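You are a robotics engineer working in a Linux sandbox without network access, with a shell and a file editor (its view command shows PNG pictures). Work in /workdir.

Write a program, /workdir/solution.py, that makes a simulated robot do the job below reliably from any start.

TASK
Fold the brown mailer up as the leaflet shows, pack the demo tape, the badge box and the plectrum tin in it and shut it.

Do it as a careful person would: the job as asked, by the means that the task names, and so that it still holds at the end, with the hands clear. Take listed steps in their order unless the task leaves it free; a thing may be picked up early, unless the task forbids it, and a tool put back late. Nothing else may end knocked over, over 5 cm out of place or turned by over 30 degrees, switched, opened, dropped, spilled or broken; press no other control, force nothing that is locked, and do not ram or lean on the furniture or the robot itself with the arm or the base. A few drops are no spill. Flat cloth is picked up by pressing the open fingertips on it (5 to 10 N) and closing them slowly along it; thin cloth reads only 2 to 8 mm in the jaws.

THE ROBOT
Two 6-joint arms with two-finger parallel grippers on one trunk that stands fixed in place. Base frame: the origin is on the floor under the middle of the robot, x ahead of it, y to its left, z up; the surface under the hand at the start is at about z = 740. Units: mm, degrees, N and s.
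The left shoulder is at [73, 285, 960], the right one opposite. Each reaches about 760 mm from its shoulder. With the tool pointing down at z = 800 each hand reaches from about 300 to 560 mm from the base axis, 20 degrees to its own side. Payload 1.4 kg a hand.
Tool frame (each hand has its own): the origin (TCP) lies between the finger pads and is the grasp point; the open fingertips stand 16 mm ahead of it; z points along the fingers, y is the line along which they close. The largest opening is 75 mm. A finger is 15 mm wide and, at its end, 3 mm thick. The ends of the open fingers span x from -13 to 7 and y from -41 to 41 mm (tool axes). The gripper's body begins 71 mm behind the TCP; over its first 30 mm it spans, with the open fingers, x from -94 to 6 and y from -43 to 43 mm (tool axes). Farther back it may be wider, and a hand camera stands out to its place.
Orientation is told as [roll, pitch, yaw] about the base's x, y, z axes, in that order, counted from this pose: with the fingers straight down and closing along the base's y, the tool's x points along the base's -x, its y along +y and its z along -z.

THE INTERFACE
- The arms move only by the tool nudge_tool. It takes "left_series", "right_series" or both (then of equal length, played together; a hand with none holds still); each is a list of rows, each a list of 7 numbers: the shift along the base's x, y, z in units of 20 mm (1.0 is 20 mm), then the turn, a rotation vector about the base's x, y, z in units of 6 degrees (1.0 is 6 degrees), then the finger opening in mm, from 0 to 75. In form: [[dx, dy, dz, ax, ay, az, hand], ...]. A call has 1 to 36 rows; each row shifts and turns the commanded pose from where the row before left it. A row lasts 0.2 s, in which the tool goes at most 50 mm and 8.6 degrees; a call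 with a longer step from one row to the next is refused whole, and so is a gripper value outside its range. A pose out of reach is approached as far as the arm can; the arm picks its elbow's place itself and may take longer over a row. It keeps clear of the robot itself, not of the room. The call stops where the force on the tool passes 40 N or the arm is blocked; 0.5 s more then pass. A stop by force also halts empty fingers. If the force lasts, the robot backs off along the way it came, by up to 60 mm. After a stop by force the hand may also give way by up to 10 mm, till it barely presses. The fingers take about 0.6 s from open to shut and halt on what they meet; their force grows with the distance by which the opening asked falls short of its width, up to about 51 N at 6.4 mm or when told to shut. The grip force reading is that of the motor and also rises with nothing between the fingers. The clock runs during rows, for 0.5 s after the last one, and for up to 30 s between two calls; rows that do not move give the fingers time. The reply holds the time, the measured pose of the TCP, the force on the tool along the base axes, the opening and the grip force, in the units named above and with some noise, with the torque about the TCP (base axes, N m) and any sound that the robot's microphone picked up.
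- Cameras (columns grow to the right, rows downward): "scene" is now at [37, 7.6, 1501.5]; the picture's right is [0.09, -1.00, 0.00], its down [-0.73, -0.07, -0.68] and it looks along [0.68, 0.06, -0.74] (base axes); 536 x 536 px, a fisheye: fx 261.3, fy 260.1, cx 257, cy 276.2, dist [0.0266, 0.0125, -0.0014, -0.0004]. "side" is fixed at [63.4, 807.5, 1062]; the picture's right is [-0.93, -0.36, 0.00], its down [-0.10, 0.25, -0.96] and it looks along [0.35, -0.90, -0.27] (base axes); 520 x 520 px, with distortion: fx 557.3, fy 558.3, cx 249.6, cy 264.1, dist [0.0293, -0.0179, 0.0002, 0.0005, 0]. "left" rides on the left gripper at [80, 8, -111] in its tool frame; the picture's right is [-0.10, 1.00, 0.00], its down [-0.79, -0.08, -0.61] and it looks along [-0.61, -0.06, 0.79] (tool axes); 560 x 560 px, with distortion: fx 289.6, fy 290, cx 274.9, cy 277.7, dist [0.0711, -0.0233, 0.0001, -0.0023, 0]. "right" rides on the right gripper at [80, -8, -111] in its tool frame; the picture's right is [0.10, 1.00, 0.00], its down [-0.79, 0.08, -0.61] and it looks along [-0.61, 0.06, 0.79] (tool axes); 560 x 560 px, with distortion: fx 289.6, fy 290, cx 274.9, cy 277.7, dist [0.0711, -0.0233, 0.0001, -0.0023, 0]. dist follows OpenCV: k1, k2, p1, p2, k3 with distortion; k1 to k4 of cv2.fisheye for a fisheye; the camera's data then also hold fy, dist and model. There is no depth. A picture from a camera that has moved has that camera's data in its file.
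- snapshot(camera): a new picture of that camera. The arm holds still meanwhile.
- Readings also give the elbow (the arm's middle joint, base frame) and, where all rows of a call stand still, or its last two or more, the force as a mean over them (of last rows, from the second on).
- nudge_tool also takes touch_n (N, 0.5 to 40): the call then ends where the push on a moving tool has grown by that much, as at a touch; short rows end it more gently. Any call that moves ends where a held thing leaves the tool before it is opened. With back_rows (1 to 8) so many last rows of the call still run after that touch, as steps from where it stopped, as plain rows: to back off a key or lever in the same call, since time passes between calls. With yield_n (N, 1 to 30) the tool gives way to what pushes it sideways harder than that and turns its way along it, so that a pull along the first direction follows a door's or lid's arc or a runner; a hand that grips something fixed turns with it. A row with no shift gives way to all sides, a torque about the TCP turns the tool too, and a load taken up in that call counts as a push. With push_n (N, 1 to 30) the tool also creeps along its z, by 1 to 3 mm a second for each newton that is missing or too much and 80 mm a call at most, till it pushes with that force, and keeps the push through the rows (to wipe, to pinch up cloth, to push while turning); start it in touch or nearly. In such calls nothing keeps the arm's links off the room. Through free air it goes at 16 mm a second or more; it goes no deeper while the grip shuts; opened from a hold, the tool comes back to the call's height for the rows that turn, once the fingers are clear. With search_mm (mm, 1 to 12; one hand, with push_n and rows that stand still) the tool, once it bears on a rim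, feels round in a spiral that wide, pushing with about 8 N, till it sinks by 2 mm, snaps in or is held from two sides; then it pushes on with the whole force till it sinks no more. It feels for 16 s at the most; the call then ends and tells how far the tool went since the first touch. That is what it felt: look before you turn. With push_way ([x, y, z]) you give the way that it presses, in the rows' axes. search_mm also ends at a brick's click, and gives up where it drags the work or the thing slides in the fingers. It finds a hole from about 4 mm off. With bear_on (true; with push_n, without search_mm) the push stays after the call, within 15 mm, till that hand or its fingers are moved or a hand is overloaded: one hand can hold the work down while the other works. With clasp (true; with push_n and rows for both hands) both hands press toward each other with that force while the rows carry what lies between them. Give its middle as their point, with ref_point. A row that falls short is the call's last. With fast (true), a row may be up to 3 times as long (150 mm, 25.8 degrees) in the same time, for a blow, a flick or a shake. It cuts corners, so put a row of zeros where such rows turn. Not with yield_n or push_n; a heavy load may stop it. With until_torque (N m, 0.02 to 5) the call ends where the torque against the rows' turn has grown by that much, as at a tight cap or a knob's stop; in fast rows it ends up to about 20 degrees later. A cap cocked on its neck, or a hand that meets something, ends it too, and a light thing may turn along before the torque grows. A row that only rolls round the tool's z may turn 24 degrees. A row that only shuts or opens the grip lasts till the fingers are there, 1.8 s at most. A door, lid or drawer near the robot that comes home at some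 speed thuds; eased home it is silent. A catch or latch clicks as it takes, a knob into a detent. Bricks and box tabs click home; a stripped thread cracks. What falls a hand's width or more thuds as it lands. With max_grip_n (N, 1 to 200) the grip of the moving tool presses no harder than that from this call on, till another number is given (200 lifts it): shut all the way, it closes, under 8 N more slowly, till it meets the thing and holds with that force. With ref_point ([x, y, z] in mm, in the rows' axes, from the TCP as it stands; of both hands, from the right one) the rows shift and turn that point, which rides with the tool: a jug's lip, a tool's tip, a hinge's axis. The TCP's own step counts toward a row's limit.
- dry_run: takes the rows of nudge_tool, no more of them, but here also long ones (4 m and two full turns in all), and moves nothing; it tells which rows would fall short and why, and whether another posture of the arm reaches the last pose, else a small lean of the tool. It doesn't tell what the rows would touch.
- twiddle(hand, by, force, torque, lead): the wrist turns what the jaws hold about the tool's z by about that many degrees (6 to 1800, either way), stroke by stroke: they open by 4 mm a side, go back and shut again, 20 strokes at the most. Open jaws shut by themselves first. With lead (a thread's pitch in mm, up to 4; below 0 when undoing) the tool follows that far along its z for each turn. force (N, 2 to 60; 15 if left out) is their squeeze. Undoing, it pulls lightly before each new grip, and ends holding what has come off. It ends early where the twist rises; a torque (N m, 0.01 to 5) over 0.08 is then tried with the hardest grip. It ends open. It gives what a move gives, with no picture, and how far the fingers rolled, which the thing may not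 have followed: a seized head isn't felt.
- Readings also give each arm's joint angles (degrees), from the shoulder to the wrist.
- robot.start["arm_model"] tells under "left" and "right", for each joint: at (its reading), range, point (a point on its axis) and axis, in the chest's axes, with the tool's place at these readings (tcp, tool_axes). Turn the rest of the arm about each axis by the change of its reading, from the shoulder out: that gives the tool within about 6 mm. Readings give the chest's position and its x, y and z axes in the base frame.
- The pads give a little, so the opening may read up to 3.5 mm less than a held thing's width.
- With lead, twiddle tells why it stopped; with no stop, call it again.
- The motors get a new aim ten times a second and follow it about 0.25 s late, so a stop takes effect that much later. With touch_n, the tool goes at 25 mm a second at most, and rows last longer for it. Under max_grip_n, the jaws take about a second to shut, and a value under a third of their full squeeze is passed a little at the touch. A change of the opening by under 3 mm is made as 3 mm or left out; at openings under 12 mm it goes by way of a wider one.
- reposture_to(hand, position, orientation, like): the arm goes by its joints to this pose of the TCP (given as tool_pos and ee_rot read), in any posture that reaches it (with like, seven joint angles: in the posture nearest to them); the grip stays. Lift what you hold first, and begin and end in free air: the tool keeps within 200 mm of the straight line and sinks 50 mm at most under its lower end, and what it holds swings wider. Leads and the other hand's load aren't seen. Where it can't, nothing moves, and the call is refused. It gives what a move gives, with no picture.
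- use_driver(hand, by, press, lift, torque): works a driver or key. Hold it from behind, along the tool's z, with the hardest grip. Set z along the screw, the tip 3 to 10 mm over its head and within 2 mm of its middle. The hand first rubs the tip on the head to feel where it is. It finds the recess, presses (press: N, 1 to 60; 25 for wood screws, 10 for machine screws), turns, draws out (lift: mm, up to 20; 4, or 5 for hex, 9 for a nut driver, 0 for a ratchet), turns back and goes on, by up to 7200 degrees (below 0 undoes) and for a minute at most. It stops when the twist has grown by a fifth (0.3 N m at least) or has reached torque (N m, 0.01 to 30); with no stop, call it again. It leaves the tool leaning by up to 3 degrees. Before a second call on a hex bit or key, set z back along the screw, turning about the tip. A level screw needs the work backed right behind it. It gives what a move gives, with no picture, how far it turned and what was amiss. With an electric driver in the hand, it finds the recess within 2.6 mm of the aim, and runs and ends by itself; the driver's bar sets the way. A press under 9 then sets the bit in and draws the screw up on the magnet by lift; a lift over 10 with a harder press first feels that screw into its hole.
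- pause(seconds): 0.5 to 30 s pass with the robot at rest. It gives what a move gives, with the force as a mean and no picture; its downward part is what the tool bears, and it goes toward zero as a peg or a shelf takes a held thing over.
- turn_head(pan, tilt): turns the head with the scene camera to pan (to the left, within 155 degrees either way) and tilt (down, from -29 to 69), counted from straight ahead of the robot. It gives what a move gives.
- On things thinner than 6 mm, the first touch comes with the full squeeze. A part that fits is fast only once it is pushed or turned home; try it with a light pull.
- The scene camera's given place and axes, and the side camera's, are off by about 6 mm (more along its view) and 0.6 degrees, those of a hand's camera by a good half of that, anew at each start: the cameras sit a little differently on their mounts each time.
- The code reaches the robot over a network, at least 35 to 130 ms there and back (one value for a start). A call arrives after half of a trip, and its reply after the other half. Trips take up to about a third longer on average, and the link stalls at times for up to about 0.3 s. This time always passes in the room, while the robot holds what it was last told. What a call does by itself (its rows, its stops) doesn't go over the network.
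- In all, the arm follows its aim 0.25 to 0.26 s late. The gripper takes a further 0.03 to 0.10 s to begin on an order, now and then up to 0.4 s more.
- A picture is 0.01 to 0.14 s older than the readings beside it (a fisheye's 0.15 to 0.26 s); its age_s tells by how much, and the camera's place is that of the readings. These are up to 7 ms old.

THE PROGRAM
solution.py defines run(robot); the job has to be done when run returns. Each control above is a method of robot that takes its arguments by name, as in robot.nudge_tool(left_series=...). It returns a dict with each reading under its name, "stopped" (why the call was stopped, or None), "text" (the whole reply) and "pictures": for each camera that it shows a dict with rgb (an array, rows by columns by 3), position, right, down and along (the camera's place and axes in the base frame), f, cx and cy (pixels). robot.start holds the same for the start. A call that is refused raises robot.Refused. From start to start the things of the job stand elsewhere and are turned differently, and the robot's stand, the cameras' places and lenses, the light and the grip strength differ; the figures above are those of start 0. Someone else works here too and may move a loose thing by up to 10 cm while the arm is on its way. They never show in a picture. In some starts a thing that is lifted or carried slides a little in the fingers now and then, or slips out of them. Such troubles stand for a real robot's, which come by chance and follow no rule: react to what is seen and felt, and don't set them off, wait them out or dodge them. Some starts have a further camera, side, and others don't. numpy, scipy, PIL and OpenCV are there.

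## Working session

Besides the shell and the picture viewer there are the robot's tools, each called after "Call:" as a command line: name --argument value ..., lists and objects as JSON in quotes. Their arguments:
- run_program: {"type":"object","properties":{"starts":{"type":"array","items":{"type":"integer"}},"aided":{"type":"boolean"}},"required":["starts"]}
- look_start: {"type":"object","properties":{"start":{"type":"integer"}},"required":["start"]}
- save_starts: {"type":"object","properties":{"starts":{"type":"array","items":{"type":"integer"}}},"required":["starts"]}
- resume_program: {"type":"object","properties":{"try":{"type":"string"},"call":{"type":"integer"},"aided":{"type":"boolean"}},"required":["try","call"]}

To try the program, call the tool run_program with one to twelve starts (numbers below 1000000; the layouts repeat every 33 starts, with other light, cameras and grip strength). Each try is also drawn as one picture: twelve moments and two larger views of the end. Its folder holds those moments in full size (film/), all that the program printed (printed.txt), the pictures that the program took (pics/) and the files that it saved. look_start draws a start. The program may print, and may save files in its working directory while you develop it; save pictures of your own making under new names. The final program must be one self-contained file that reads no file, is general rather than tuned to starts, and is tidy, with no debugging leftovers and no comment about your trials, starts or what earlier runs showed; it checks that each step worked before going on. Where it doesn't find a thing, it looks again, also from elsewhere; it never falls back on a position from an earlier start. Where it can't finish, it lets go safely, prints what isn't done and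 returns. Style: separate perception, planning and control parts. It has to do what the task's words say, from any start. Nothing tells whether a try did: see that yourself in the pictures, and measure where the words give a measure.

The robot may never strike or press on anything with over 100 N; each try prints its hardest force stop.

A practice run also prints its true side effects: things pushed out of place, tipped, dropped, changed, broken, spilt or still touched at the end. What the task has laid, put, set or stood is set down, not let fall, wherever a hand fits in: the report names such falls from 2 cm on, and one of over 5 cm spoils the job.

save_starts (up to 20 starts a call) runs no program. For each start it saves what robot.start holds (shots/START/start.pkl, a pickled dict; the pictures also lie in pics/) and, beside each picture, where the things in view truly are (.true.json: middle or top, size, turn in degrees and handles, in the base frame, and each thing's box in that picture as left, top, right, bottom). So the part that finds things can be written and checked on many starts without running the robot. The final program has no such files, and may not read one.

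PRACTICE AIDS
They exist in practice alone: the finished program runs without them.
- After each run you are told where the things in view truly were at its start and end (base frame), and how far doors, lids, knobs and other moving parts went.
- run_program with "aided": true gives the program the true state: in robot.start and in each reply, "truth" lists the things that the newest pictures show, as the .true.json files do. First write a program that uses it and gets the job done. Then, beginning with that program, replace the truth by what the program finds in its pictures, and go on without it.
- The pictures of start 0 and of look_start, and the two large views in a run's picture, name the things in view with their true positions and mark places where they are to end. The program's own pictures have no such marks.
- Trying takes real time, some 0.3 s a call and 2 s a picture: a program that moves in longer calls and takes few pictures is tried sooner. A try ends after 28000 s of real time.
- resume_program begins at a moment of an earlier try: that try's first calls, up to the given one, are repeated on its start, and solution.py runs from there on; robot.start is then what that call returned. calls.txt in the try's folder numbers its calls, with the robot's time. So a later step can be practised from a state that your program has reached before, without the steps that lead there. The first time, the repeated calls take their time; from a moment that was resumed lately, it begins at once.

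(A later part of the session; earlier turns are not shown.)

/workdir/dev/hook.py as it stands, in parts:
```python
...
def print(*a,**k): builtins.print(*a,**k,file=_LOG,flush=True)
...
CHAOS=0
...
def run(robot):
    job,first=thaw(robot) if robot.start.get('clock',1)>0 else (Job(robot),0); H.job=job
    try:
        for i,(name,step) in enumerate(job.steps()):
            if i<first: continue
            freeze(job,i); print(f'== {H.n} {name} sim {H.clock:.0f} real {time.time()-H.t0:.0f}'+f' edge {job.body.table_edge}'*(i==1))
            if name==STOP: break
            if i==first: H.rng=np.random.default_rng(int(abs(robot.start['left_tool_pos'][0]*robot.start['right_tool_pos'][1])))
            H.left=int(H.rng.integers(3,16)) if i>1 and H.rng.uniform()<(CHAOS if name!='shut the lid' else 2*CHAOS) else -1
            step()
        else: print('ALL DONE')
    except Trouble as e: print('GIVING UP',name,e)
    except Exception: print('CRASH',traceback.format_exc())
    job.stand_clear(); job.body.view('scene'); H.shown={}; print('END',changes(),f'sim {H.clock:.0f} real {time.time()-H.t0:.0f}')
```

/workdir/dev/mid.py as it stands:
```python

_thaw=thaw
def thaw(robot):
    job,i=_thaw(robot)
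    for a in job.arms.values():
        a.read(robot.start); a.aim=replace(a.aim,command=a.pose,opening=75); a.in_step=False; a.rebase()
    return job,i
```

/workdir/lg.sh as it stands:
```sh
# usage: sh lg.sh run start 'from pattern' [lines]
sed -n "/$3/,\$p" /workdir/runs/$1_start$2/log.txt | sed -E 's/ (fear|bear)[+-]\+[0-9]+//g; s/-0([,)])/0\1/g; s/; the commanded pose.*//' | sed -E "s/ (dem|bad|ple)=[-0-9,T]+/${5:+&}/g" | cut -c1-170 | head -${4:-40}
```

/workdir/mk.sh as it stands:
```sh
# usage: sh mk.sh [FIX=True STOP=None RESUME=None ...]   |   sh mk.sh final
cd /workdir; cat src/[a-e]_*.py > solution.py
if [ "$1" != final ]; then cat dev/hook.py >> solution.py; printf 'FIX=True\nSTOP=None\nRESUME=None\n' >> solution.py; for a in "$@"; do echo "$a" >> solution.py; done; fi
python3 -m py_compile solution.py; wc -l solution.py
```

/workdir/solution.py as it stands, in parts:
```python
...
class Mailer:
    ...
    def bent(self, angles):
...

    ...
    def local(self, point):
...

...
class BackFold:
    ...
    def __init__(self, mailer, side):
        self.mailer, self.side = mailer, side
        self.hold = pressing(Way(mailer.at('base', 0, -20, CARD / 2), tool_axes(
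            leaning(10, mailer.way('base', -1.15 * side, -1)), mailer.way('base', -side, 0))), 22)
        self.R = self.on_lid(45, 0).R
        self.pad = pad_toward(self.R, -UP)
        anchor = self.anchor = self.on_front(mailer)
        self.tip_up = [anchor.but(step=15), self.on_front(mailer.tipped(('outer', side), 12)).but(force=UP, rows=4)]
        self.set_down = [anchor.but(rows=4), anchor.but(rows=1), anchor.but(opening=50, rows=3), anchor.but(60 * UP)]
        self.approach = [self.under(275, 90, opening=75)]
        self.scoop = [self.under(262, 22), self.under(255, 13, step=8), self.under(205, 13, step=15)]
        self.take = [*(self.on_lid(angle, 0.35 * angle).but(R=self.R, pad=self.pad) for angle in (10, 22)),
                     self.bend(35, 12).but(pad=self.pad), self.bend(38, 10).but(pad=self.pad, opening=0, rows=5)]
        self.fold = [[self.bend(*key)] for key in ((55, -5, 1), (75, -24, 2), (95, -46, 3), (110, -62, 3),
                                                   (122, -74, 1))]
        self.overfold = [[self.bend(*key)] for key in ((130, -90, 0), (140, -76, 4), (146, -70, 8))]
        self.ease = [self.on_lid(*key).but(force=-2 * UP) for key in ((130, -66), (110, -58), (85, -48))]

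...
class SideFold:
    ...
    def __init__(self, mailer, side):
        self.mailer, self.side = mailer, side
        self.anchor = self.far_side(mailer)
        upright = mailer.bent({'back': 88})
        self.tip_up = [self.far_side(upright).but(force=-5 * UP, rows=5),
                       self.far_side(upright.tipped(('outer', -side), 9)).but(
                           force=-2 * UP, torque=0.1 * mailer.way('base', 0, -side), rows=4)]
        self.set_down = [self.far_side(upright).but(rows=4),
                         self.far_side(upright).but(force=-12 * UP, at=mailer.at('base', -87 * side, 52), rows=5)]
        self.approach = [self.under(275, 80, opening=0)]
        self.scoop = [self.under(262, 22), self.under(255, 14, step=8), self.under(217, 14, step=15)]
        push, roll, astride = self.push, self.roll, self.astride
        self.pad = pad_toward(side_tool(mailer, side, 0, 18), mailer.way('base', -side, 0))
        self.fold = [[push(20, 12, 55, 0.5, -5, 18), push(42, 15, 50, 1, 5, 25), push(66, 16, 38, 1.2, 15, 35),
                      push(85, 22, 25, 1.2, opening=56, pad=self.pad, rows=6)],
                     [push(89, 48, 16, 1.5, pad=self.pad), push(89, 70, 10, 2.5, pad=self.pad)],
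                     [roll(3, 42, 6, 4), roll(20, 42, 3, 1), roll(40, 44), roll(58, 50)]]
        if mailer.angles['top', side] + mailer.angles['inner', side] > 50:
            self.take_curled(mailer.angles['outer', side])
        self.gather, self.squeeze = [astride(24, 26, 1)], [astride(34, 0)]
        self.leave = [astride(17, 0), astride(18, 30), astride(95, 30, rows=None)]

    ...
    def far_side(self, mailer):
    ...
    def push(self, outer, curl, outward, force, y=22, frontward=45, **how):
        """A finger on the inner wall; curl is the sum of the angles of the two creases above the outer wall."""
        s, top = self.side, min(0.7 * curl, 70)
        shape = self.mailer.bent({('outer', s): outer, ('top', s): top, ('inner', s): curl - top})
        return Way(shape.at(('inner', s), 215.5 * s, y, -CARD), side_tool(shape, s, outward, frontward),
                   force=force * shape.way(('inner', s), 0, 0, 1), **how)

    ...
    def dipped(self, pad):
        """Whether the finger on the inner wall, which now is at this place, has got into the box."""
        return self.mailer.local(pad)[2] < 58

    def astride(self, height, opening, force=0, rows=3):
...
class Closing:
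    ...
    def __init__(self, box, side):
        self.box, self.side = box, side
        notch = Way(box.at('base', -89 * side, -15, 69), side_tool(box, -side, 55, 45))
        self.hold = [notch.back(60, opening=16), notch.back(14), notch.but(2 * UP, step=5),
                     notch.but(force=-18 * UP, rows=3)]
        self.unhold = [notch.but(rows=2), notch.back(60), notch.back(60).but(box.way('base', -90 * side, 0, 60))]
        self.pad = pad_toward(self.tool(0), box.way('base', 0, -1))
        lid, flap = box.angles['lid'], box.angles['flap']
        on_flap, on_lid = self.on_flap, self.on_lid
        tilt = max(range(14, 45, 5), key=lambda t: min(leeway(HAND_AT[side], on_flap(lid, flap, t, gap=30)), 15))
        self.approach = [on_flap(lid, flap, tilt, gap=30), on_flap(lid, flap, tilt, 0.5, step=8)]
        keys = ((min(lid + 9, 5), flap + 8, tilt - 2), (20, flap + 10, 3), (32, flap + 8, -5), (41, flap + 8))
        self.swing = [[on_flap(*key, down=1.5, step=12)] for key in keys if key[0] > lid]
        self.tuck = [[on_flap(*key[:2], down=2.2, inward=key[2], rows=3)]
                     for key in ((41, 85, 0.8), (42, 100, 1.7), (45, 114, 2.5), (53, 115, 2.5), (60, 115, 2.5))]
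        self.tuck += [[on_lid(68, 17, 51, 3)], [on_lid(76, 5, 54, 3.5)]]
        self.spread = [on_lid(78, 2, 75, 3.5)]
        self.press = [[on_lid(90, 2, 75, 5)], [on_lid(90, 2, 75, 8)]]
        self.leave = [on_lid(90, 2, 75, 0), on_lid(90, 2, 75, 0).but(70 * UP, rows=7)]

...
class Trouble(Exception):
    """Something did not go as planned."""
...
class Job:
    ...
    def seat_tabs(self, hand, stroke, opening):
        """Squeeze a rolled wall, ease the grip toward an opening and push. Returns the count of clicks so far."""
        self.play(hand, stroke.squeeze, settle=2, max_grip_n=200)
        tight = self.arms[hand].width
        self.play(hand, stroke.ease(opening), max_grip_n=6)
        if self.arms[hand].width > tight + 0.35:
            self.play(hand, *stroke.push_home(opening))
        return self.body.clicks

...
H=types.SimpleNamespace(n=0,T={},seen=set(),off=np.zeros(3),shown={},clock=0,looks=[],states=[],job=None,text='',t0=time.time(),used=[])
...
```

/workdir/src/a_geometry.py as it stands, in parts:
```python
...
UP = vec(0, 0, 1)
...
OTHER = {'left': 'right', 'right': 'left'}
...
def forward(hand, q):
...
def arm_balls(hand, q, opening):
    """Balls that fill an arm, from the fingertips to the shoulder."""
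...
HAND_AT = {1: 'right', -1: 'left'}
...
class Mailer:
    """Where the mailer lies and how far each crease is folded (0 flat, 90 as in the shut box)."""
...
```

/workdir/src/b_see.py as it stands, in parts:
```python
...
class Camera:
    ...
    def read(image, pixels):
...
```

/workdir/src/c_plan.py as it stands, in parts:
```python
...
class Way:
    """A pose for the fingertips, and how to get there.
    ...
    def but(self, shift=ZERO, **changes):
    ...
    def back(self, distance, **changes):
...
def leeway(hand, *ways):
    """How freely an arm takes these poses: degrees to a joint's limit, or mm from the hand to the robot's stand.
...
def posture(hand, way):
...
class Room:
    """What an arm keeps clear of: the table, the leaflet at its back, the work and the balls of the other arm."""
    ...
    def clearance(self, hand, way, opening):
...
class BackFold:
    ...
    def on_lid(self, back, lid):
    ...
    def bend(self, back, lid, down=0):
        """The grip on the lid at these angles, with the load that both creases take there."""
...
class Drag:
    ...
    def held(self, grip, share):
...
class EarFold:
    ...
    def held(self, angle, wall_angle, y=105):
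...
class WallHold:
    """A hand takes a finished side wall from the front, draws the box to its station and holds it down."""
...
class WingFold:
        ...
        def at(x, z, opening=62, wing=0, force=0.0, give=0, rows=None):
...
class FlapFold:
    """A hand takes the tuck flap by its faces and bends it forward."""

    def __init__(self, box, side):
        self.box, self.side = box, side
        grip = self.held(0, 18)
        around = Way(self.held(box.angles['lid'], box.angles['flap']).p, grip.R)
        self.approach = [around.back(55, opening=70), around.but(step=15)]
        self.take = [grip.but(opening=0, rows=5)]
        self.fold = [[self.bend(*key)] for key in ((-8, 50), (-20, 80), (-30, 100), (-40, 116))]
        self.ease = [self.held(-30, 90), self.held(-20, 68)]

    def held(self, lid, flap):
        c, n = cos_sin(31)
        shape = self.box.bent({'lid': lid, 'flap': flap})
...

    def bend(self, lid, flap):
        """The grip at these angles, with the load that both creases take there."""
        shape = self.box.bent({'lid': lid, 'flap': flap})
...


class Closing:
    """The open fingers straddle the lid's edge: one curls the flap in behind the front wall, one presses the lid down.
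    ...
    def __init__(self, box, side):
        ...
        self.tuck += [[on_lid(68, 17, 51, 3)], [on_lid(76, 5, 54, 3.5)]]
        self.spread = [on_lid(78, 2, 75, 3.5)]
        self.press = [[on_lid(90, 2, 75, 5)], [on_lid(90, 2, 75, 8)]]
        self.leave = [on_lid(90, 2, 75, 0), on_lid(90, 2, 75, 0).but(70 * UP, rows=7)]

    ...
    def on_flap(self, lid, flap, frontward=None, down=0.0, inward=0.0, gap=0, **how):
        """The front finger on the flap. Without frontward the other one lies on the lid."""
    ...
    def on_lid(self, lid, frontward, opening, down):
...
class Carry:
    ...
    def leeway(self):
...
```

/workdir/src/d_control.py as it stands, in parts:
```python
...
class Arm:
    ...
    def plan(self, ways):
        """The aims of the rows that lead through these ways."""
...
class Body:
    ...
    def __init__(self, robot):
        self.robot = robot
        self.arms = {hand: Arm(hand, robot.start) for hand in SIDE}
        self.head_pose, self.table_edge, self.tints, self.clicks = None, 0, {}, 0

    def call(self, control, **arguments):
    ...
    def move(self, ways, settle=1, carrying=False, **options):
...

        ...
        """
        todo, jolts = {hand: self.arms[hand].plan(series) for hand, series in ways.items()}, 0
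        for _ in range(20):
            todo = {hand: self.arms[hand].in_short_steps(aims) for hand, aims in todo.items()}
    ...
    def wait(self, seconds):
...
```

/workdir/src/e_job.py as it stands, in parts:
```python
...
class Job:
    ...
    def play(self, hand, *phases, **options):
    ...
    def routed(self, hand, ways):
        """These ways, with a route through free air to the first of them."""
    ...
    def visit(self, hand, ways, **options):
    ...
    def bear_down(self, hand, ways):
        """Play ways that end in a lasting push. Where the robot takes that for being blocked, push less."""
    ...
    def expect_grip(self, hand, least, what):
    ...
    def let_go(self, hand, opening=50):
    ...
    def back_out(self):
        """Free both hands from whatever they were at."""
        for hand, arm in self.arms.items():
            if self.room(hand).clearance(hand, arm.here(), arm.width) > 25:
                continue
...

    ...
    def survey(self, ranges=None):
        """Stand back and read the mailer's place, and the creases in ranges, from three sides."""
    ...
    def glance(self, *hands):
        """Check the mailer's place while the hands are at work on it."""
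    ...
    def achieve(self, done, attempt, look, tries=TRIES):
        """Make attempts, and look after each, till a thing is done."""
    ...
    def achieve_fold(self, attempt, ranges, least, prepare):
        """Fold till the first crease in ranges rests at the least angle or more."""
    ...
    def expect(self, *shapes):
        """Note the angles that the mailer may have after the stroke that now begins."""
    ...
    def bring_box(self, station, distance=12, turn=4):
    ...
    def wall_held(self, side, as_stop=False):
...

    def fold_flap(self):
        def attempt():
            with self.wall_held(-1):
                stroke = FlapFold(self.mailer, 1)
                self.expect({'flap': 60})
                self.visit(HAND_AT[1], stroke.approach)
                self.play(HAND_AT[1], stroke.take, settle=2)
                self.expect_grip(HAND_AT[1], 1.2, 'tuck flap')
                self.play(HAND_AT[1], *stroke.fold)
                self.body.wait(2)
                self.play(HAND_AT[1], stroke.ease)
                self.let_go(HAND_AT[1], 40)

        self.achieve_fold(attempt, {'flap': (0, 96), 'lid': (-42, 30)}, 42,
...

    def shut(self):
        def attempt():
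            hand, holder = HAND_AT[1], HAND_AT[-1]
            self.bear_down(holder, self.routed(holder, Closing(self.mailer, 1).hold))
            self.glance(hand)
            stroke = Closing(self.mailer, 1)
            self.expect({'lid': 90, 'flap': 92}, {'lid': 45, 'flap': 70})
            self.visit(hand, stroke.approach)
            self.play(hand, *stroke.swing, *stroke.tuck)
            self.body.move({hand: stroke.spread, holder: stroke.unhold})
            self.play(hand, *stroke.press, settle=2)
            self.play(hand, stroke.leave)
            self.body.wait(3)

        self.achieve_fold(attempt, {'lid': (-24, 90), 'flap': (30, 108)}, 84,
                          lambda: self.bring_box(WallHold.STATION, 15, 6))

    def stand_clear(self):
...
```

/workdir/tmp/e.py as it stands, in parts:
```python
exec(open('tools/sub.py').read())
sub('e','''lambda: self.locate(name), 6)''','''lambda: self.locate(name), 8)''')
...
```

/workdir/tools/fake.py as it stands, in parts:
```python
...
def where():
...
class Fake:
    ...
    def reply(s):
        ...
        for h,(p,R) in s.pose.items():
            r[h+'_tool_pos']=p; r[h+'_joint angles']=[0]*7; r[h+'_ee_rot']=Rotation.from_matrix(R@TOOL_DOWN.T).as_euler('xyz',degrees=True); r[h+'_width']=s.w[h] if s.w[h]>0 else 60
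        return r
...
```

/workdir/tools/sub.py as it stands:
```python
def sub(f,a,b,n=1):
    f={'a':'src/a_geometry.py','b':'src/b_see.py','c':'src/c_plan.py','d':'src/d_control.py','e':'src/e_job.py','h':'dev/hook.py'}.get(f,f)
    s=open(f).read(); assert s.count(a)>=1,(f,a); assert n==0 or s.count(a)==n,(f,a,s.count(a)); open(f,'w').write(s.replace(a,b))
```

```bash
cd /workdir; cp -r src tmp/src_before_recovery; python3 - <<'E'
exec(open('tools/sub.py').read())
sub('c','''    """A hand takes the tuck flap by its faces and bends it forward."""

    def __init__(self, box, side):
        self.box, self.side = box, side
        grip = self.held(0, 18)
        around = Way(self.held(box.angles['lid'], box.angles['flap']).p, grip.R)
        self.approach = [around.back(55, opening=70), around.but(step=15)]
        self.take = [grip.but(opening=0, rows=5)]
        self.fold = [[self.bend(*key)] for key in ((-8, 50), (-20, 80), (-30, 100), (-40, 116))]
''','''    """A hand takes the tuck flap by its faces and bends it forward, drawing the lid back as it does."""

    def __init__(self, box, side):
        self.box, self.side = box, side
        lid, flap = box.angles['lid'], box.angles['flap']
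        around = Way(self.held(lid, flap).p, self.held(0, max(lid + flap - 35, 18)).R)
        self.approach = [around.back(55, opening=70), around.but(step=15)]
        self.take = [(around if lid + flap > 53 else self.held(0, 18)).but(opening=0, rows=5)]
        keys = [*((angle, 42) for angle in np.arange(lid - 14, 0, -16)), (-8, 50), (-20, 80), (-30, 100), (-40, 116)]
        self.fold = [[self.bend(*key)] for key in keys]
''')
sub('c','''        self.spread = [on_lid(78, 2, 75, 3.5)]
''','''        self.flap_is_in = lid + flap > 150
        if self.flap_is_in:
            self.approach, self.swing, self.tuck = [on_lid(lid, 2, 75, 0).but(30 * UP)], [], []
        self.spread = [on_lid(78, 2, 75, 3.5)]
''')
sub('e','''    def fold_flap(self):
        def attempt():
            with self.wall_held(-1):
                stroke = FlapFold(self.mailer, 1)
                self.expect({'flap': 60})
                self.visit(HAND_AT[1], stroke.approach)
                self.play(HAND_AT[1], stroke.take, settle=2)
                self.expect_grip(HAND_AT[1], 1.2, 'tuck flap')
                self.play(HAND_AT[1], *stroke.fold)
                self.body.wait(2)
                self.play(HAND_AT[1], stroke.ease)
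                self.let_go(HAND_AT[1], 40)
''','''    def bend_flap(self):
        hand, stroke = HAND_AT[1], FlapFold(self.mailer, 1)
        self.expect({'lid': -12, 'flap': 60})
        self.visit(hand, stroke.approach)
        self.play(hand, stroke.take, settle=2)
        self.expect_grip(hand, 1.2, 'tuck flap')
        self.play(hand, *stroke.fold)
        self.body.wait(2)
        self.play(hand, stroke.ease)
        self.let_go(hand, 40)

    def fold_flap(self):
        def attempt():
            with self.wall_held(-1):
                self.bend_flap()
''')
sub('e','''    def shut(self):
        def attempt():
            hand, holder = HAND_AT[1], HAND_AT[-1]
            self.bear_down(holder, self.routed(holder, Closing(self.mailer, 1).hold))
            self.glance(hand)
            stroke = Closing(self.mailer, 1)
            self.expect(''','''    def shut(self):
        """A lid that hangs forward with its flap outside has too little spring to tuck against: it is bent back."""
        def attempt():
            hand, holder, hanging = HAND_AT[1], HAND_AT[-1], self.mailer.angles['lid'] > 0
            if not hanging:
                self.bring_box(WallHold.STATION, 15, 6)
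            self.bear_down(holder, self.routed(holder, Closing(self.mailer, 1).hold))
            self.glance(hand)
            stroke = Closing(self.mailer, 1)
            if hanging and not stroke.flap_is_in:
                self.bend_flap()
                return self.play(holder, stroke.unhold, settle=0)
            self.expect(''')
sub('e','''        self.achieve_fold(attempt, {'lid': (-24, 90), 'flap': (30, 108)}, 84,
                          lambda: self.bring_box(WallHold.STATION, 15, 6))
''','''        self.achieve(lambda: self.mailer.angles['lid'] >= 84, attempt,
                     lambda: self.survey({'lid': (-24, 90), 'flap': (30, 108)}), 7)
''')
sub('e','''        """Free both hands from whatever they were at."""
        for hand, arm in self.arms.items():
''','''        """Free both hands from whatever they were at, the one that holds the work down last."""
        for hand in (self.body.at_work, OTHER[self.body.at_work]):
            arm = self.arms[hand]
''')
sub('d','''        self.head_pose, self.table_edge, self.tints, self.clicks = None, 0, {}, 0
''','''        self.head_pose, self.table_edge, self.tints, self.clicks, self.at_work = None, 0, {}, 0, 'left'
''')
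sub('d','''        todo, jolts = {hand: self.arms[hand].plan(series) for hand, series in ways.items()}, 0
''','''        *_, self.at_work = ways
        todo, jolts = {hand: self.arms[hand].plan(series) for hand, series in ways.items()}, 0
''')
E
sed -n 1,12p tools/lib.py; cat > tmp/e5.py <<'E'
exec(open('/workdir/tools/lib.py').read())
base={'front':90,'back':90,**{(n,s):90 for s in (1,-1) for n in ('front ear','back ear','outer','top','inner')},('wing',1):95,('wing',-1):92}
for x,y,yaw in ((425,0,-90),(410,10,-95),(445,-10,-84)):
  for lid,flap in ((5,63),(16,63),(31,63),(52,53),(58,55)):
    m=Mailer(x,y,yaw,{**base,'lid':lid,'flap':flap}); s=FlapFold(m,1)
    ws=[*s.approach,*s.take,*[w for p in s.fold for w in p]]
    room=Room([m],[],arm_balls('left',posture('left',Closing(m,1).hold[-1]),16))
    print((x,y,yaw),lid,flap,[round(leeway('right',w)) for w in ws],[round(room.clearance('right',w,70)) for w in ws[:2]])
m=Mailer(425,0,-90,{**base,'lid':-12,'flap':63}); c=Closing(m,1)
for k in ((41,71),(37,71),(35,71),(41,85),(36,85),(37,100),(40,114),(48,115)):
    print(k,round(leeway('right',c.on_flap(*k))),round(k[0]-90+k[1]/2))
print([round(leeway('right',w[0])) for w in c.swing])
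E
python3 tmp/e5.py
```

```text
import glob,pickle,json,time,sys
for f_ in sorted(glob.glob('/workdir/src/[a-e]_*.py')): exec(compile(open(f_).read(),f_,'exec'))
np.set_printoptions(precision=2,suppress=True,linewidth=200)
def loadpic(f):
    d=json.load(open(f[:-4]+'.json')); d['rgb']=cv2.imread(f)[:,:,::-1].copy(); return d
def save(f,im): cv2.imwrite(f,np.ascontiguousarray(np.clip(im,0,255).astype(np.uint8)[:,:,::-1]))
def overlay(cam,m,S=1,label=''):
    im=cv2.resize(np.clip(cam.rgb*(200/np.percentile(cam.bright,95)),0,255).astype(np.uint8),None,fx=S,fy=S); o,l,w=RIM.outline(m,cam)
    if len(o):
        px=cam.project(RIM.carried(m,o,l)); f,g=card_edges(cam,px,w,3); g&=abs(((f-px)*w).sum(1))<1.2
        for p,k in zip(px,g): cv2.circle(im,tuple(np.int32((p+.5)*S)),1,(0,255,0) if k else (255,0,255),-1)
    cv2.putText(im,str(label),(4,16),0,.55,(255,255,0),1); return im
(425, 0, -90) 5 63 [58, 59, 59, 55, 47, 39, 26] [22, 8]
(425, 0, -90) 16 63 [43, 47, 47, 55, 55, 47, 39, 26] [22, 8]
(425, 0, -90) 31 63 [21, 29, 29, 36, 55, 55, 47, 39, 26] [22, 8]
(425, 0, -90) 52 53 [8, 18, 18, 5, 30, 50, 55, 47, 39, 26] [22, 8]
(425, 0, -90) 58 55 [-13, -6, -6, -13, 24, 42, 55, 47, 39, 26] [22, 8]
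(410, 10, -95) 5 63 [59, 61, 61, 59, 45, 39, 25] [22, 8]
(410, 10, -95) 16 63 [43, 47, 47, 54, 59, 45, 39, 25] [22, 8]
(410, 10, -95) 31 63 [25, 31, 31, 37, 56, 59, 45, 39, 25] [22, 8]
(410, 10, -95) 52 53 [14, 22, 22, 10, 32, 49, 59, 45, 39, 25] [22, 8]
(410, 10, -95) 58 55 [0, 1, 1, -8, 27, 42, 59, 45, 39, 25] [22, 8]
(445, -10, -84) 5 63 [49, 51, 51, 48, 42, 37, 27] [22, 8]
(445, -10, -84) 16 63 [45, 49, 49, 48, 48, 42, 37, 27] [22, 8]
(445, -10, -84) 31 63 [21, 28, 28, 36, 48, 48, 42, 37, 27] [22, 8]
(445, -10, -84) 52 53 [4, 14, 14, 3, 30, 47, 48, 42, 37, 27] [22, 8]
(445, -10, -84) 58 55 [-23, -11, -11, -16, 24, 43, 48, 42, 37, 27] [22, 8]
(41, 71) 24 -14
(37, 71) 15 -18
(35, 71) 10 -20
(41, 85) 35 -6
(36, 85) 25 -12
(37, 100) 38 -3
(40, 114) 53 7
(48, 115) 67 16
[40, 33, 30, 24]
```

```bash
cd /workdir; python3 - <<'E'
exec(open('tools/sub.py').read())
sub('c','''self.held(0, max(lid + flap - 35, 18)).R)''','''self.held(0, np.clip(lid + flap - 35, 18, 66)).R)''')
sub('c','''        keys = [*((angle, 42) for angle in np.arange(lid - 14, 0, -16)), (-8, 50), (-20, 80), (-30, 100), (-40, 116)]
        self.fold = [[self.bend(*key)] for key in keys]
''','''        raising = [(angle, min(66 - angle, 42)) for angle in np.arange(lid - 14, 0, -16)]
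        self.fold = [[self.bend(*key)] for key in (*raising, (-8, 50), (-20, 80), (-30, 100), (-40, 116))]
''')
sub('c','''(20, flap + 10, 3), (32, flap + 8, -5), (41, flap + 8))''','''(20, flap + 10, 3), (30, flap + 8, -5), (38, flap + 9))''')
sub('c','''((41, 85, 0.8), (42, 100, 1.7), (45, 114, 2.5), (53, 115, 2.5), (60, 115, 2.5))]''','''((37, 85, 0.8), (37, 100, 1.7), (40, 114, 2.5), (50, 115, 2.5), (60, 115, 2.5))]''')
# side wall
sub('c','''        if mailer.angles['top', side] + mailer.angles['inner', side] > 50:
''','''        if self.curl > 80:
''')
sub('c','''        self.mailer, self.side = mailer, side
        self.anchor = self.far_side(mailer)
''','''        self.mailer, self.side, self.curl = mailer, side, mailer.angles['top', side] + mailer.angles['inner', side]
        self.anchor = self.far_side(mailer)
''')
sub('c','''        s, top = self.side, min(0.7 * curl, 70)
''','''        s, curl = self.side, max(curl, self.curl - 10)
        top = min(0.7 * curl, 70)
''')
sub('c','''        return self.mailer.local(pad)[2] < 58
''','''        return np.linalg.norm(pad - self.fold[-1][-1].p) < 16
''')
sub('e','''        tight = self.arms[hand].width
''','''        tight = self.arms[hand].width
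        if tight > 14:
            raise Trouble('the rolled wall is not between the fingers')
''')
E
python3 tmp/e5.py | head -5; python3 tools/fake.py 99 3 | tail -12; grep -h ' squeeze ' runs/10[1-4]_start*/log.txt | grep ' w2.1' | head -3;  grep -l ' squeeze .* w2.1' runs/10[1-4]_start*/log.txt
cat > dev/midshut.py <<'E'

_thaw2=thaw
def thaw(robot):
    job,i=_thaw2(robot); H.T={}
    job.outcomes=[job.mailer.bent({'lid':45,'flap':70})]; job.survey({'lid':(-24,90),'flap':(30,108)})
    return job,i
E
sh mk.sh FIX=False "RESUME='105_start67'"; cat dev/mid.py dev/midshut.py >> solution.py; sed -n '505,510p' runs/105_start67/calls.txt | cut -c1-120
```

```text
(425, 0, -90) 5 63 [58, 59, 59, 55, 47, 39, 26] [22, 8]
(425, 0, -90) 16 63 [43, 47, 47, 55, 55, 47, 39, 26] [22, 8]
(425, 0, -90) 31 63 [21, 29, 29, 36, 55, 55, 47, 39, 26] [22, 8]
(425, 0, -90) 52 53 [10, 19, 19, 24, 30, 50, 55, 47, 39, 26] [22, 6]
(425, 0, -90) 58 55 [9, 18, 18, 22, 27, 42, 55, 47, 39, 26] [24, 2]
make room for it 80 35 4.1
fold the front wall 217 89 9.7
fold the back wall 265 111 9.9
turn the right ears in 354 139 10.7
turn the left ears in 404 155 11.0
Starting over: the inner wall does not go into the box.
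Starting over: the inner wall does not go into the box.
Starting over: the inner wall does not go into the box.
Starting over: the inner wall does not go into the box.
3 GAVE UP roll the left wall it did not work in 4 attempts
start 3 541
283 squeeze r(87,15,23) F(-2,2,-4) e(2,-6,-11) r(-1,-1,0) w2.1 bear+=89 top-=91 inner-=89 @=379,5,-90 T1 
287 squeeze r(87,15,18) F(-0,0,-5) e(9,-11,-16) r(-3,-2,1) w2.1 back=90 bear+=88 top-=92 inner-=88 @=375,-1,-91 T3 
291 squeeze r(87,17,17) F(-0,2,-6) e(10,-11,-17) r(-3,-2,0) w2.1 back=88 bear+=88 top-=93 inner-=87 @=374,-2,-91 T3 
runs/104_start49/log.txt
2533 solution.py
505 977.8 s nudge_tool
506 977.8 s snapshot
507 977.9 s snapshot
508 978.0 s snapshot
509 983.6 s nudge_tool
510 985.0 s nudge_tool
```

```bash
cd /workdir; python3 - <<'E'
exec(open('tools/sub.py').read())
sub('c','''self.fold[-1][-1].p) < 16''','''self.fold[-1][-1].p) < 20''')
sub('tools/fake.py','''s.w[h] if s.w[h]>0 else 60''','''s.w[h] if s.w[h]>0 else (8.5 if 'seat_tabs' in where() else 60)''')
E
python3 tools/fake.py 99 3 | tail -16;  sh mk.sh FIX=False "RESUME='105_start67'"; cat dev/mid.py dev/midshut.py >> solution.py
```

```text
make room for it 80 35 4.1
fold the front wall 217 89 9.8
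fold the back wall 265 111 10.1
turn the right ears in 354 139 10.8
turn the left ears in 404 155 11.1
roll the left wall 458 176 11.6
roll the right wall 496 191 11.8
pack the badge box 550 210 12.3
pack the plectrum tin 587 223 12.6
pack the demo tape 630 237 12.8
fold the left wing 692 260 13.2
fold the right wing 727 273 13.5
fold the tuck flap 764 288 13.7
shut the lid 809 308 14.0
start 3 809
2533 solution.py
```

Call:
resume_program --try "105_start67" --call 508 --aided true

```text
start 67: the program crashed; ended at 979 s after 1 calls; force stops 0; side effects: none; picture: runs/106_start67/film.png
truly, at the start (base frame, mm): brown mailer middle [424.0, 29.0, 741.0], turned 52.0 degrees; demo tape middle [439.0, 297.0, 775.0], turned -47.0 degrees; brown mailer inside top [421.0, 31.0, 743.0], turned 52.0 degrees; badge box middle [295.0, -312.0, 749.0], turned 138.0 degrees; plectrum tin middle [546.0, -347.0, 748.0], turned 52.0 degrees; brown mailer left inner wall middle [296.0, -133.0, 741.0], turned to 0.0 degrees (shut 90.0, open 0.0); brown mailer left wall top middle [320.0, -103.0, 741.0], turned to 0.0 degrees (shut 90.0, open 0.0); brown mailer left lid wing middle [214.0, 59.0, 741.0], turned to 0.0 degrees (shut 90.0, open 0.0); brown mailer lid middle [279.0, 143.0, 741.0], turned to -0.0 degrees (shut 90.0, open 0.0); brown mailer left outer wall middle [345.0, -71.0, 741.0], turned to -0.0 degrees (shut 90.0, open 0.0); brown mailer back wall middle [351.0, 86.0, 741.0], turned to -0.0 degrees (shut 90.0, open 0.0); brown mailer left back ear middle [282.0, -3.0, 741.0], turned to 0.0 degrees (shut 90.0, open 0.0); brown mailer tuck flap middle [210.0, 197.0, 741.0], turned to -0.0 degrees (shut 90.0, open 0.0); brown mailer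 left front ear middle [426.0, -117.0, 741.0], turned to -0.0 degrees (shut 90.0, open 0.0); brown mailer right lid wing middle [346.0, 226.0, 741.0], turned to 0.0 degrees (shut 90.0, open 0.0); brown mailer right back ear middle [422.0, 174.0, 741.0], turned to 0.0 degrees (shut 90.0, open 0.0)
truly, at the end (base frame, mm): brown mailer middle [419.0, 4.0, 741.0], turned -90.0 degrees; demo tape middle [452.0, 2.0, 778.0], turned -90.0 degrees; brown mailer inside top [423.0, 4.0, 743.0], turned -90.0 degrees; badge box middle [403.0, -27.0, 752.0], turned -180.0 degrees; plectrum tin middle [405.0, 32.0, 751.0], turned 1.0 degrees; brown mailer left lid wing middle [415.0, 83.0, 828.0], turned to 90.9 degrees (shut 90.0, open 0.0); brown mailer left wall top middle [419.0, 91.0, 815.0], turned to 86.8 degrees (shut 90.0, open 0.0); brown mailer right lid wing middle [416.0, -72.0, 828.0], turned to 97.8 degrees (shut 90.0, open 0.0); brown mailer right wall top middle [420.0, -84.0, 815.0], turned to 88.0 degrees (shut 90.0, open 0.0); brown mailer left front ear middle [388.0, 91.0, 776.0], turned to 89.5 degrees (shut 90.0, open 0.0); brown mailer left outer wall middle [419.0, 95.0, 778.0], turned to 89.6 degrees (shut 90.0, open 0.0); brown mailer right front ear middle [389.0, -84.0, 776.0], turned to 89.5 degrees (shut 90.0, open 0.0); brown mailer right outer wall middle [420.0, -87.0, 778.0], turned to 89.6 degrees (shut 90.0, open 0.0); brown mailer left inner wall middle [419.0, 88.0, 779.0], turned to 92.6 degrees (shut 90.0, open 0.0); brown mailer tuck flap middle [357.0, 3.0, 875.0], turned to 54.1 degrees (shut 90.0, open 0.0); brown mailer right inner wall middle [420.0, -80.0, 779.0], turned to 91.4 degrees (shut 90.0, open 0.0)
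truly, parts that move: brown mailer left inner wall turns from 90 (shut) to 0 (open) degrees: 0 at the start, 0 to 110.5 on the way, 92.6 at the end; brown mailer left wall top turns from 90 (shut) to 0 (open) degrees: 0 at the start, -0.4 to 99.2 on the way, 86.8 at the end; brown mailer left lid wing turns from 90 (shut) to 0 (open) degrees: 0 at the start, -1.6 to 158.8 on the way, 90.9 at the end; brown mailer lid turns from 90 (shut) to 0 (open) degrees: -0 at the start, -94.4 to 86.6 on the way, 50 at the end; brown mailer left outer wall turns from 90 (shut) to 0 (open) degrees: -0 at the start, -3.6 to 90.3 on the way, 89.6 at the end; brown mailer back wall turns from 90 (shut) to 0 (open) degrees: -0 at the start, -0 to 148.6 on the way, 90.6 at the end; brown mailer left back ear turns from 90 (shut) to 0 (open) degrees: 0 at the start, -28.1 to 152.1 on the way, 90 at the end; brown mailer tuck flap turns from 90 (shut) to 0 (open) degrees: -0 at the start, -1.2 to 113.3 on the way, 54.1 at the end
Traceback (most recent call last):
  File "solution.py", line 2516, in run
    job,first=thaw(robot) if robot.start.get('clock',1)>0 else (Job(robot),0); H.job=job
              ~~~~^^^^^^^
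  File "solution.py", line 2545, in thaw
    job.outcomes=[job.mailer.bent({'lid':45,'flap':70})]; job.survey({'lid':(-24,90),'flap':(30,108)})
                                                          ~~~~~~~~~~^^^^^^^^^^^^^^^^^^^^^^^^^^^^^^^^^^
  File "solution.py", line 1940, in survey
    self.pose_both(watching)
    ~~~~~~~~~~~~~~^^^^^^^^^^
  File "solution.py", line 1896, in pose_both
    self.body.move({hand: self.routed(hand, [pose(hand)]) for hand in SIDE})
    ~~~~~~~~~~~~~~^^^^^^^^^^^^^^^^^^^^^^^^^^^^^^^^^^^^^^^^^^^^^^^^^^^^^^^^^^
  File "solution.py", line 2456, in move
    big=any(np.linalg.norm(self.arms[h].finger(w[-1].pad)-w[-1].p)>4.5 for h,w in ways.items()) and H.job.body.head_pose
                                                                                                    ^^^^^^^^^^
AttributeError: 'NoneType' object has no attribute 'body'
```

```bash
cd /workdir; sed -i 's/job,i=_thaw2(robot); H.T={}/job,i=_thaw2(robot); H.T={}; H.job=job/' dev/midshut.py; sh mk.sh FIX=False "RESUME='105_start67'"; cat dev/mid.py dev/midshut.py >> solution.py
```

```text
2533 solution.py
```

Call:
resume_program --try "105_start67" --call 508 --aided true

```text
start 67: the program ran to its end; ended at 1071 s after 54 calls; force stops 0; side effects: none; picture: runs/107_start67/film.png
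truly, at the start (base frame, mm): brown mailer middle [424.0, 29.0, 741.0], turned 52.0 degrees; demo tape middle [439.0, 297.0, 775.0], turned -47.0 degrees; brown mailer inside top [421.0, 31.0, 743.0], turned 52.0 degrees; badge box middle [295.0, -312.0, 749.0], turned 138.0 degrees; plectrum tin middle [546.0, -347.0, 748.0], turned 52.0 degrees; brown mailer left inner wall middle [296.0, -133.0, 741.0], turned to 0.0 degrees (shut 90.0, open 0.0); brown mailer left wall top middle [320.0, -103.0, 741.0], turned to 0.0 degrees (shut 90.0, open 0.0); brown mailer left lid wing middle [214.0, 59.0, 741.0], turned to 0.0 degrees (shut 90.0, open 0.0); brown mailer lid middle [279.0, 143.0, 741.0], turned to -0.0 degrees (shut 90.0, open 0.0); brown mailer left outer wall middle [345.0, -71.0, 741.0], turned to -0.0 degrees (shut 90.0, open 0.0); brown mailer back wall middle [351.0, 86.0, 741.0], turned to -0.0 degrees (shut 90.0, open 0.0); brown mailer left back ear middle [282.0, -3.0, 741.0], turned to 0.0 degrees (shut 90.0, open 0.0); brown mailer tuck flap middle [210.0, 197.0, 741.0], turned to -0.0 degrees (shut 90.0, open 0.0); brown mailer left front ear middle [426.0, -117.0, 741.0], turned to -0.0 degrees (shut 90.0, open 0.0); brown mailer right lid wing middle [346.0, 226.0, 741.0], turned to 0.0 degrees (shut 90.0, open 0.0); brown mailer right back ear middle [422.0, 174.0, 741.0], turned to 0.0 degrees (shut 90.0, open 0.0)
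truly, at the end (base frame, mm): brown mailer left wall top middle [420.0, 91.0, 814.0], turned to 91.3 degrees (shut 90.0, open 0.0); brown mailer right wall top middle [424.0, -85.0, 815.0], turned to 87.9 degrees (shut 90.0, open 0.0)
truly, parts that move: brown mailer left inner wall turns from 90 (shut) to 0 (open) degrees: 0 at the start, 0 to 92.6 on the way, 88.2 at the end; brown mailer left wall top turns from 90 (shut) to 0 (open) degrees: 0 at the start, 0 to 92.2 on the way, 91.3 at the end; brown mailer left lid wing turns from 90 (shut) to 0 (open) degrees: 0 at the start, 0 to 90.9 on the way, 90.8 at the end; brown mailer lid turns from 90 (shut) to 0 (open) degrees: -0 at the start, -33.5 to 89.3 on the way, 89.1 at the end; brown mailer left outer wall turns from 90 (shut) to 0 (open) degrees: -0 at the start, -0 to 90.3 on the way, 89.6 at the end; brown mailer back wall turns from 90 (shut) to 0 (open) degrees: -0 at the start, -0 to 91 on the way, 91 at the end; brown mailer left back ear turns from 90 (shut) to 0 (open) degrees: 0 at the start, 0 to 0 on the way, 0 at the end; brown mailer tuck flap turns from 90 (shut) to 0 (open) degrees: -0 at the start, -0 to 114.4 on the way, 90.6 at the end
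```

```bash
cd /workdir; sh lg.sh 107 67 'resumed' 80
```

```text
resumed /workdir/runs/105_start67/steps.pkl shut the lid
472 pose_both l(-235,-65,235) F(-1,2,0) e(1,2,-2) r(0,0,0) w74.5 r(243,-68,232) F(0,-1,-1) e(-1,-1,-5) r(-1,0,0) w74.6 front=91 lid=50 flap=54 outer+=90 top+=88 inner+=91
477 SURVEY 812/816=1.00 0.2s d (-1,0,1) back+92 lid-1 flap+1 inner+-43 inner--51  
== 477 shut the lid sim 981 real 6
478 attempt l(-91,-16,69) F(-1,-1,1) e(-1,1,-2) r(0,0,0) w16.2 @=419,3,-90 
479 attempt l(-93,-17,63) F(1,0,15) e(-3,0,-6) r(-1,1,1) w17.4 top-=89 inner-=91 
481 GLANCE 487/491=0.99 0.1s d (0,1,0) back+92 inner+-43 inner--49  
482 approach r(28,-60,133) F(2,0,0) e(-1,-1,-1) r(0,0,0) w69.6  
483 take r(27,-60,145) F(2,-5,3) e(-2,2,11) r(2,1,0) w2.1 lid=60 flap=16 top-=91 inner-=90 @=422,4,-89 
484 fold r(28,-41,172) F(-1,0,-3) e(-2,1,1) r(1,0,0) w2.1 lid=36 flap=33 inner-=89 
485 fold r(28,-15,189) F(-1,0,-2) e(-2,0,0) r(0,0,0) w2.1 lid=22 flap=41 
486 fold r(28,22,203) F(-2,-2,-1) e(-2,2,2) r(1,0,0) w2.1 lid=7 flap=42 
487 fold r(28,43,205) F(-1,-2,0) e(-3,2,2) r(1,0,0) w2.1 lid=-4 flap=51 top-=92 
488 fold r(30,58,193) F(-2,0,1) e(-1,-1,2) r(0,0,0) w2.1 lid=-13 flap=78 
489 fold r(28,73,180) F(-3,-2,2) e(-3,-1,1) r(0,0,0) w2.1 lid=-23 flap=98 
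490 fold r(28,90,166) F(-2,-3,2) e(-3,1,0) r(0,0,0) w2.1 lid=-34 flap=114 
492 ease r(28,61,198) F(-1,-2,-1) e(-3,-1,2) r(0,0,0) w2.1 lid=-15 flap=67 inner-=88 
493 let_go r(61,22,232) F(-1,2,0) e(0,0,3) r(1,0,0) w40.0 lid=-5 flap=64 
494 unhold l(-230,-38,152) F(0,0,0) e(-1,2,-1) r(0,0,0) w16.2 top-=91 
498 SURVEY 868/881=0.99 0.3s d (0,1,1) back+90 lid-1 flap-1 inner+-43 inner--46  
499 attempt l(-91,-15,69) F(-1,-1,1) e(0,1,-2) r(0,0,0) w16.2 back=89 @=422,3,-89 
500 attempt l(-93,-16,62) F(0,-1,16) e(-2,0,-7) r(-1,1,1) w17.4  
502 GLANCE 544/554=0.98 0.1s d (1,3,1) inner+-43 inner--46  
503 approach r(-14,30,207) F(-1,1,1) e(1,-1,-1) r(0,-1,0) w75.0 lid=-4 top-=92 
504 tuck r(-14,6,194) F(-2,2,2) e(1,-1,-3) r(-1,0,0) w75.0 lid=8 flap=69 
505 tuck r(-13,-27,172) F(1,0,1) e(2,0,-3) r(0,-1,0) w75.0 back=90 lid=24 flap=72 
506 tuck r(-13,-43,157) F(0,0,0) e(1,1,-3) r(0,-1,0) w75.0 lid=33 
507 tuck r(-13,-53,143) F(0,-1,1) e(1,1,-1) r(0,0,0) w75.0 lid=39 
508 tuck r(-13,-49,133) F(-1,1,1) e(2,0,-4) r(0,0,0) w71.1 lid=42 flap=84 
509 tuck r(-12,-42,126) F(-1,0,2) e(2,-1,-2) r(-1,-1,0) w61.6 flap=98 inner+=92 
510 tuck r(-11,-36,114) F(0,0,2) e(4,-1,-2) r(-1,-1,-1) w52.1 lid=46 flap=113 
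511 tuck r(-10,-42,98) F(-2,0,2) e(4,-2,-1) r(-1,-1,-1) w52.1 lid=55 
512 tuck r(-10,-46,78) F(0,-2,2) e(4,-3,-4) r(-1,-1,0) w52.1 lid=65 flap=112 
513 tuck r(-13,-4,95) F(1,-2,3) e(1,-3,-3) r(-1,-1,0) w51.2 front=90 back=91 lid=70 flap=105 
514 tuck r(-14,-5,86) F(1,-1,2) e(1,-1,-3) r(0,-1,0) w54.2 lid=78 flap=100 
515 unhold r(-13,-1,84) F(1,0,2) e(2,4,-3) r(1,-1,0) w75.0 l(-231,-39,155) F(0,1,-1) e(-1,1,2) r(0,0,0) w16.2 lid=79 flap=99 top-=91 
516 press r(-13,-2,74) F(1,1,7) e(2,4,0) r(1,-1,-1) w75.0 front=89 lid=89 flap=90 
517 press r(-12,-2,73) F(-1,2,7) e(3,4,-1) r(1,-1,-1) w75.0  
518 leave r(-10,-6,142) F(-1,-1,-1) e(5,0,-2) r(0,0,0) w75.0 flap=91 
523 SURVEY 784/786=1.00 0.4s d (0,1,1) lid-0 flap+17 inner+-44 inner--46 BAD 
ALL DONE
END front=89 back=91 lid=89 flap=91 outer+=90 top+=88 inner+=92 wing+=98 outer-=90 top-=91 inner-=88 wing-=91 @=422,3,-89 sim 1071 real 161
```

```bash
cd /workdir; python3 - <<'E'
exec(open('tools/sub.py').read())
sub('e',"self.mailer.angles['lid'] > 0\n","self.mailer.angles['lid'] > 3\n")
sub('h',"""            H.left=int(H.rng.integers(3,16)) if i>1 and H.rng.uniform()<(CHAOS if name!='shut the lid' else 2*CHAOS) else -1
""","""            p_,lo_,hi_=(.9,6,17) if name=='shut the lid' else (.6,7,16) if name.startswith('roll') else (CHAOS,3,18)
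            H.left=int(H.rng.integers(lo_,hi_)) if CHAOS and i>1 and H.rng.uniform()<p_ else -1
""")
E
sh mk.sh FIX=False CHAOS=0.2
```

```text
2534 solution.py
```

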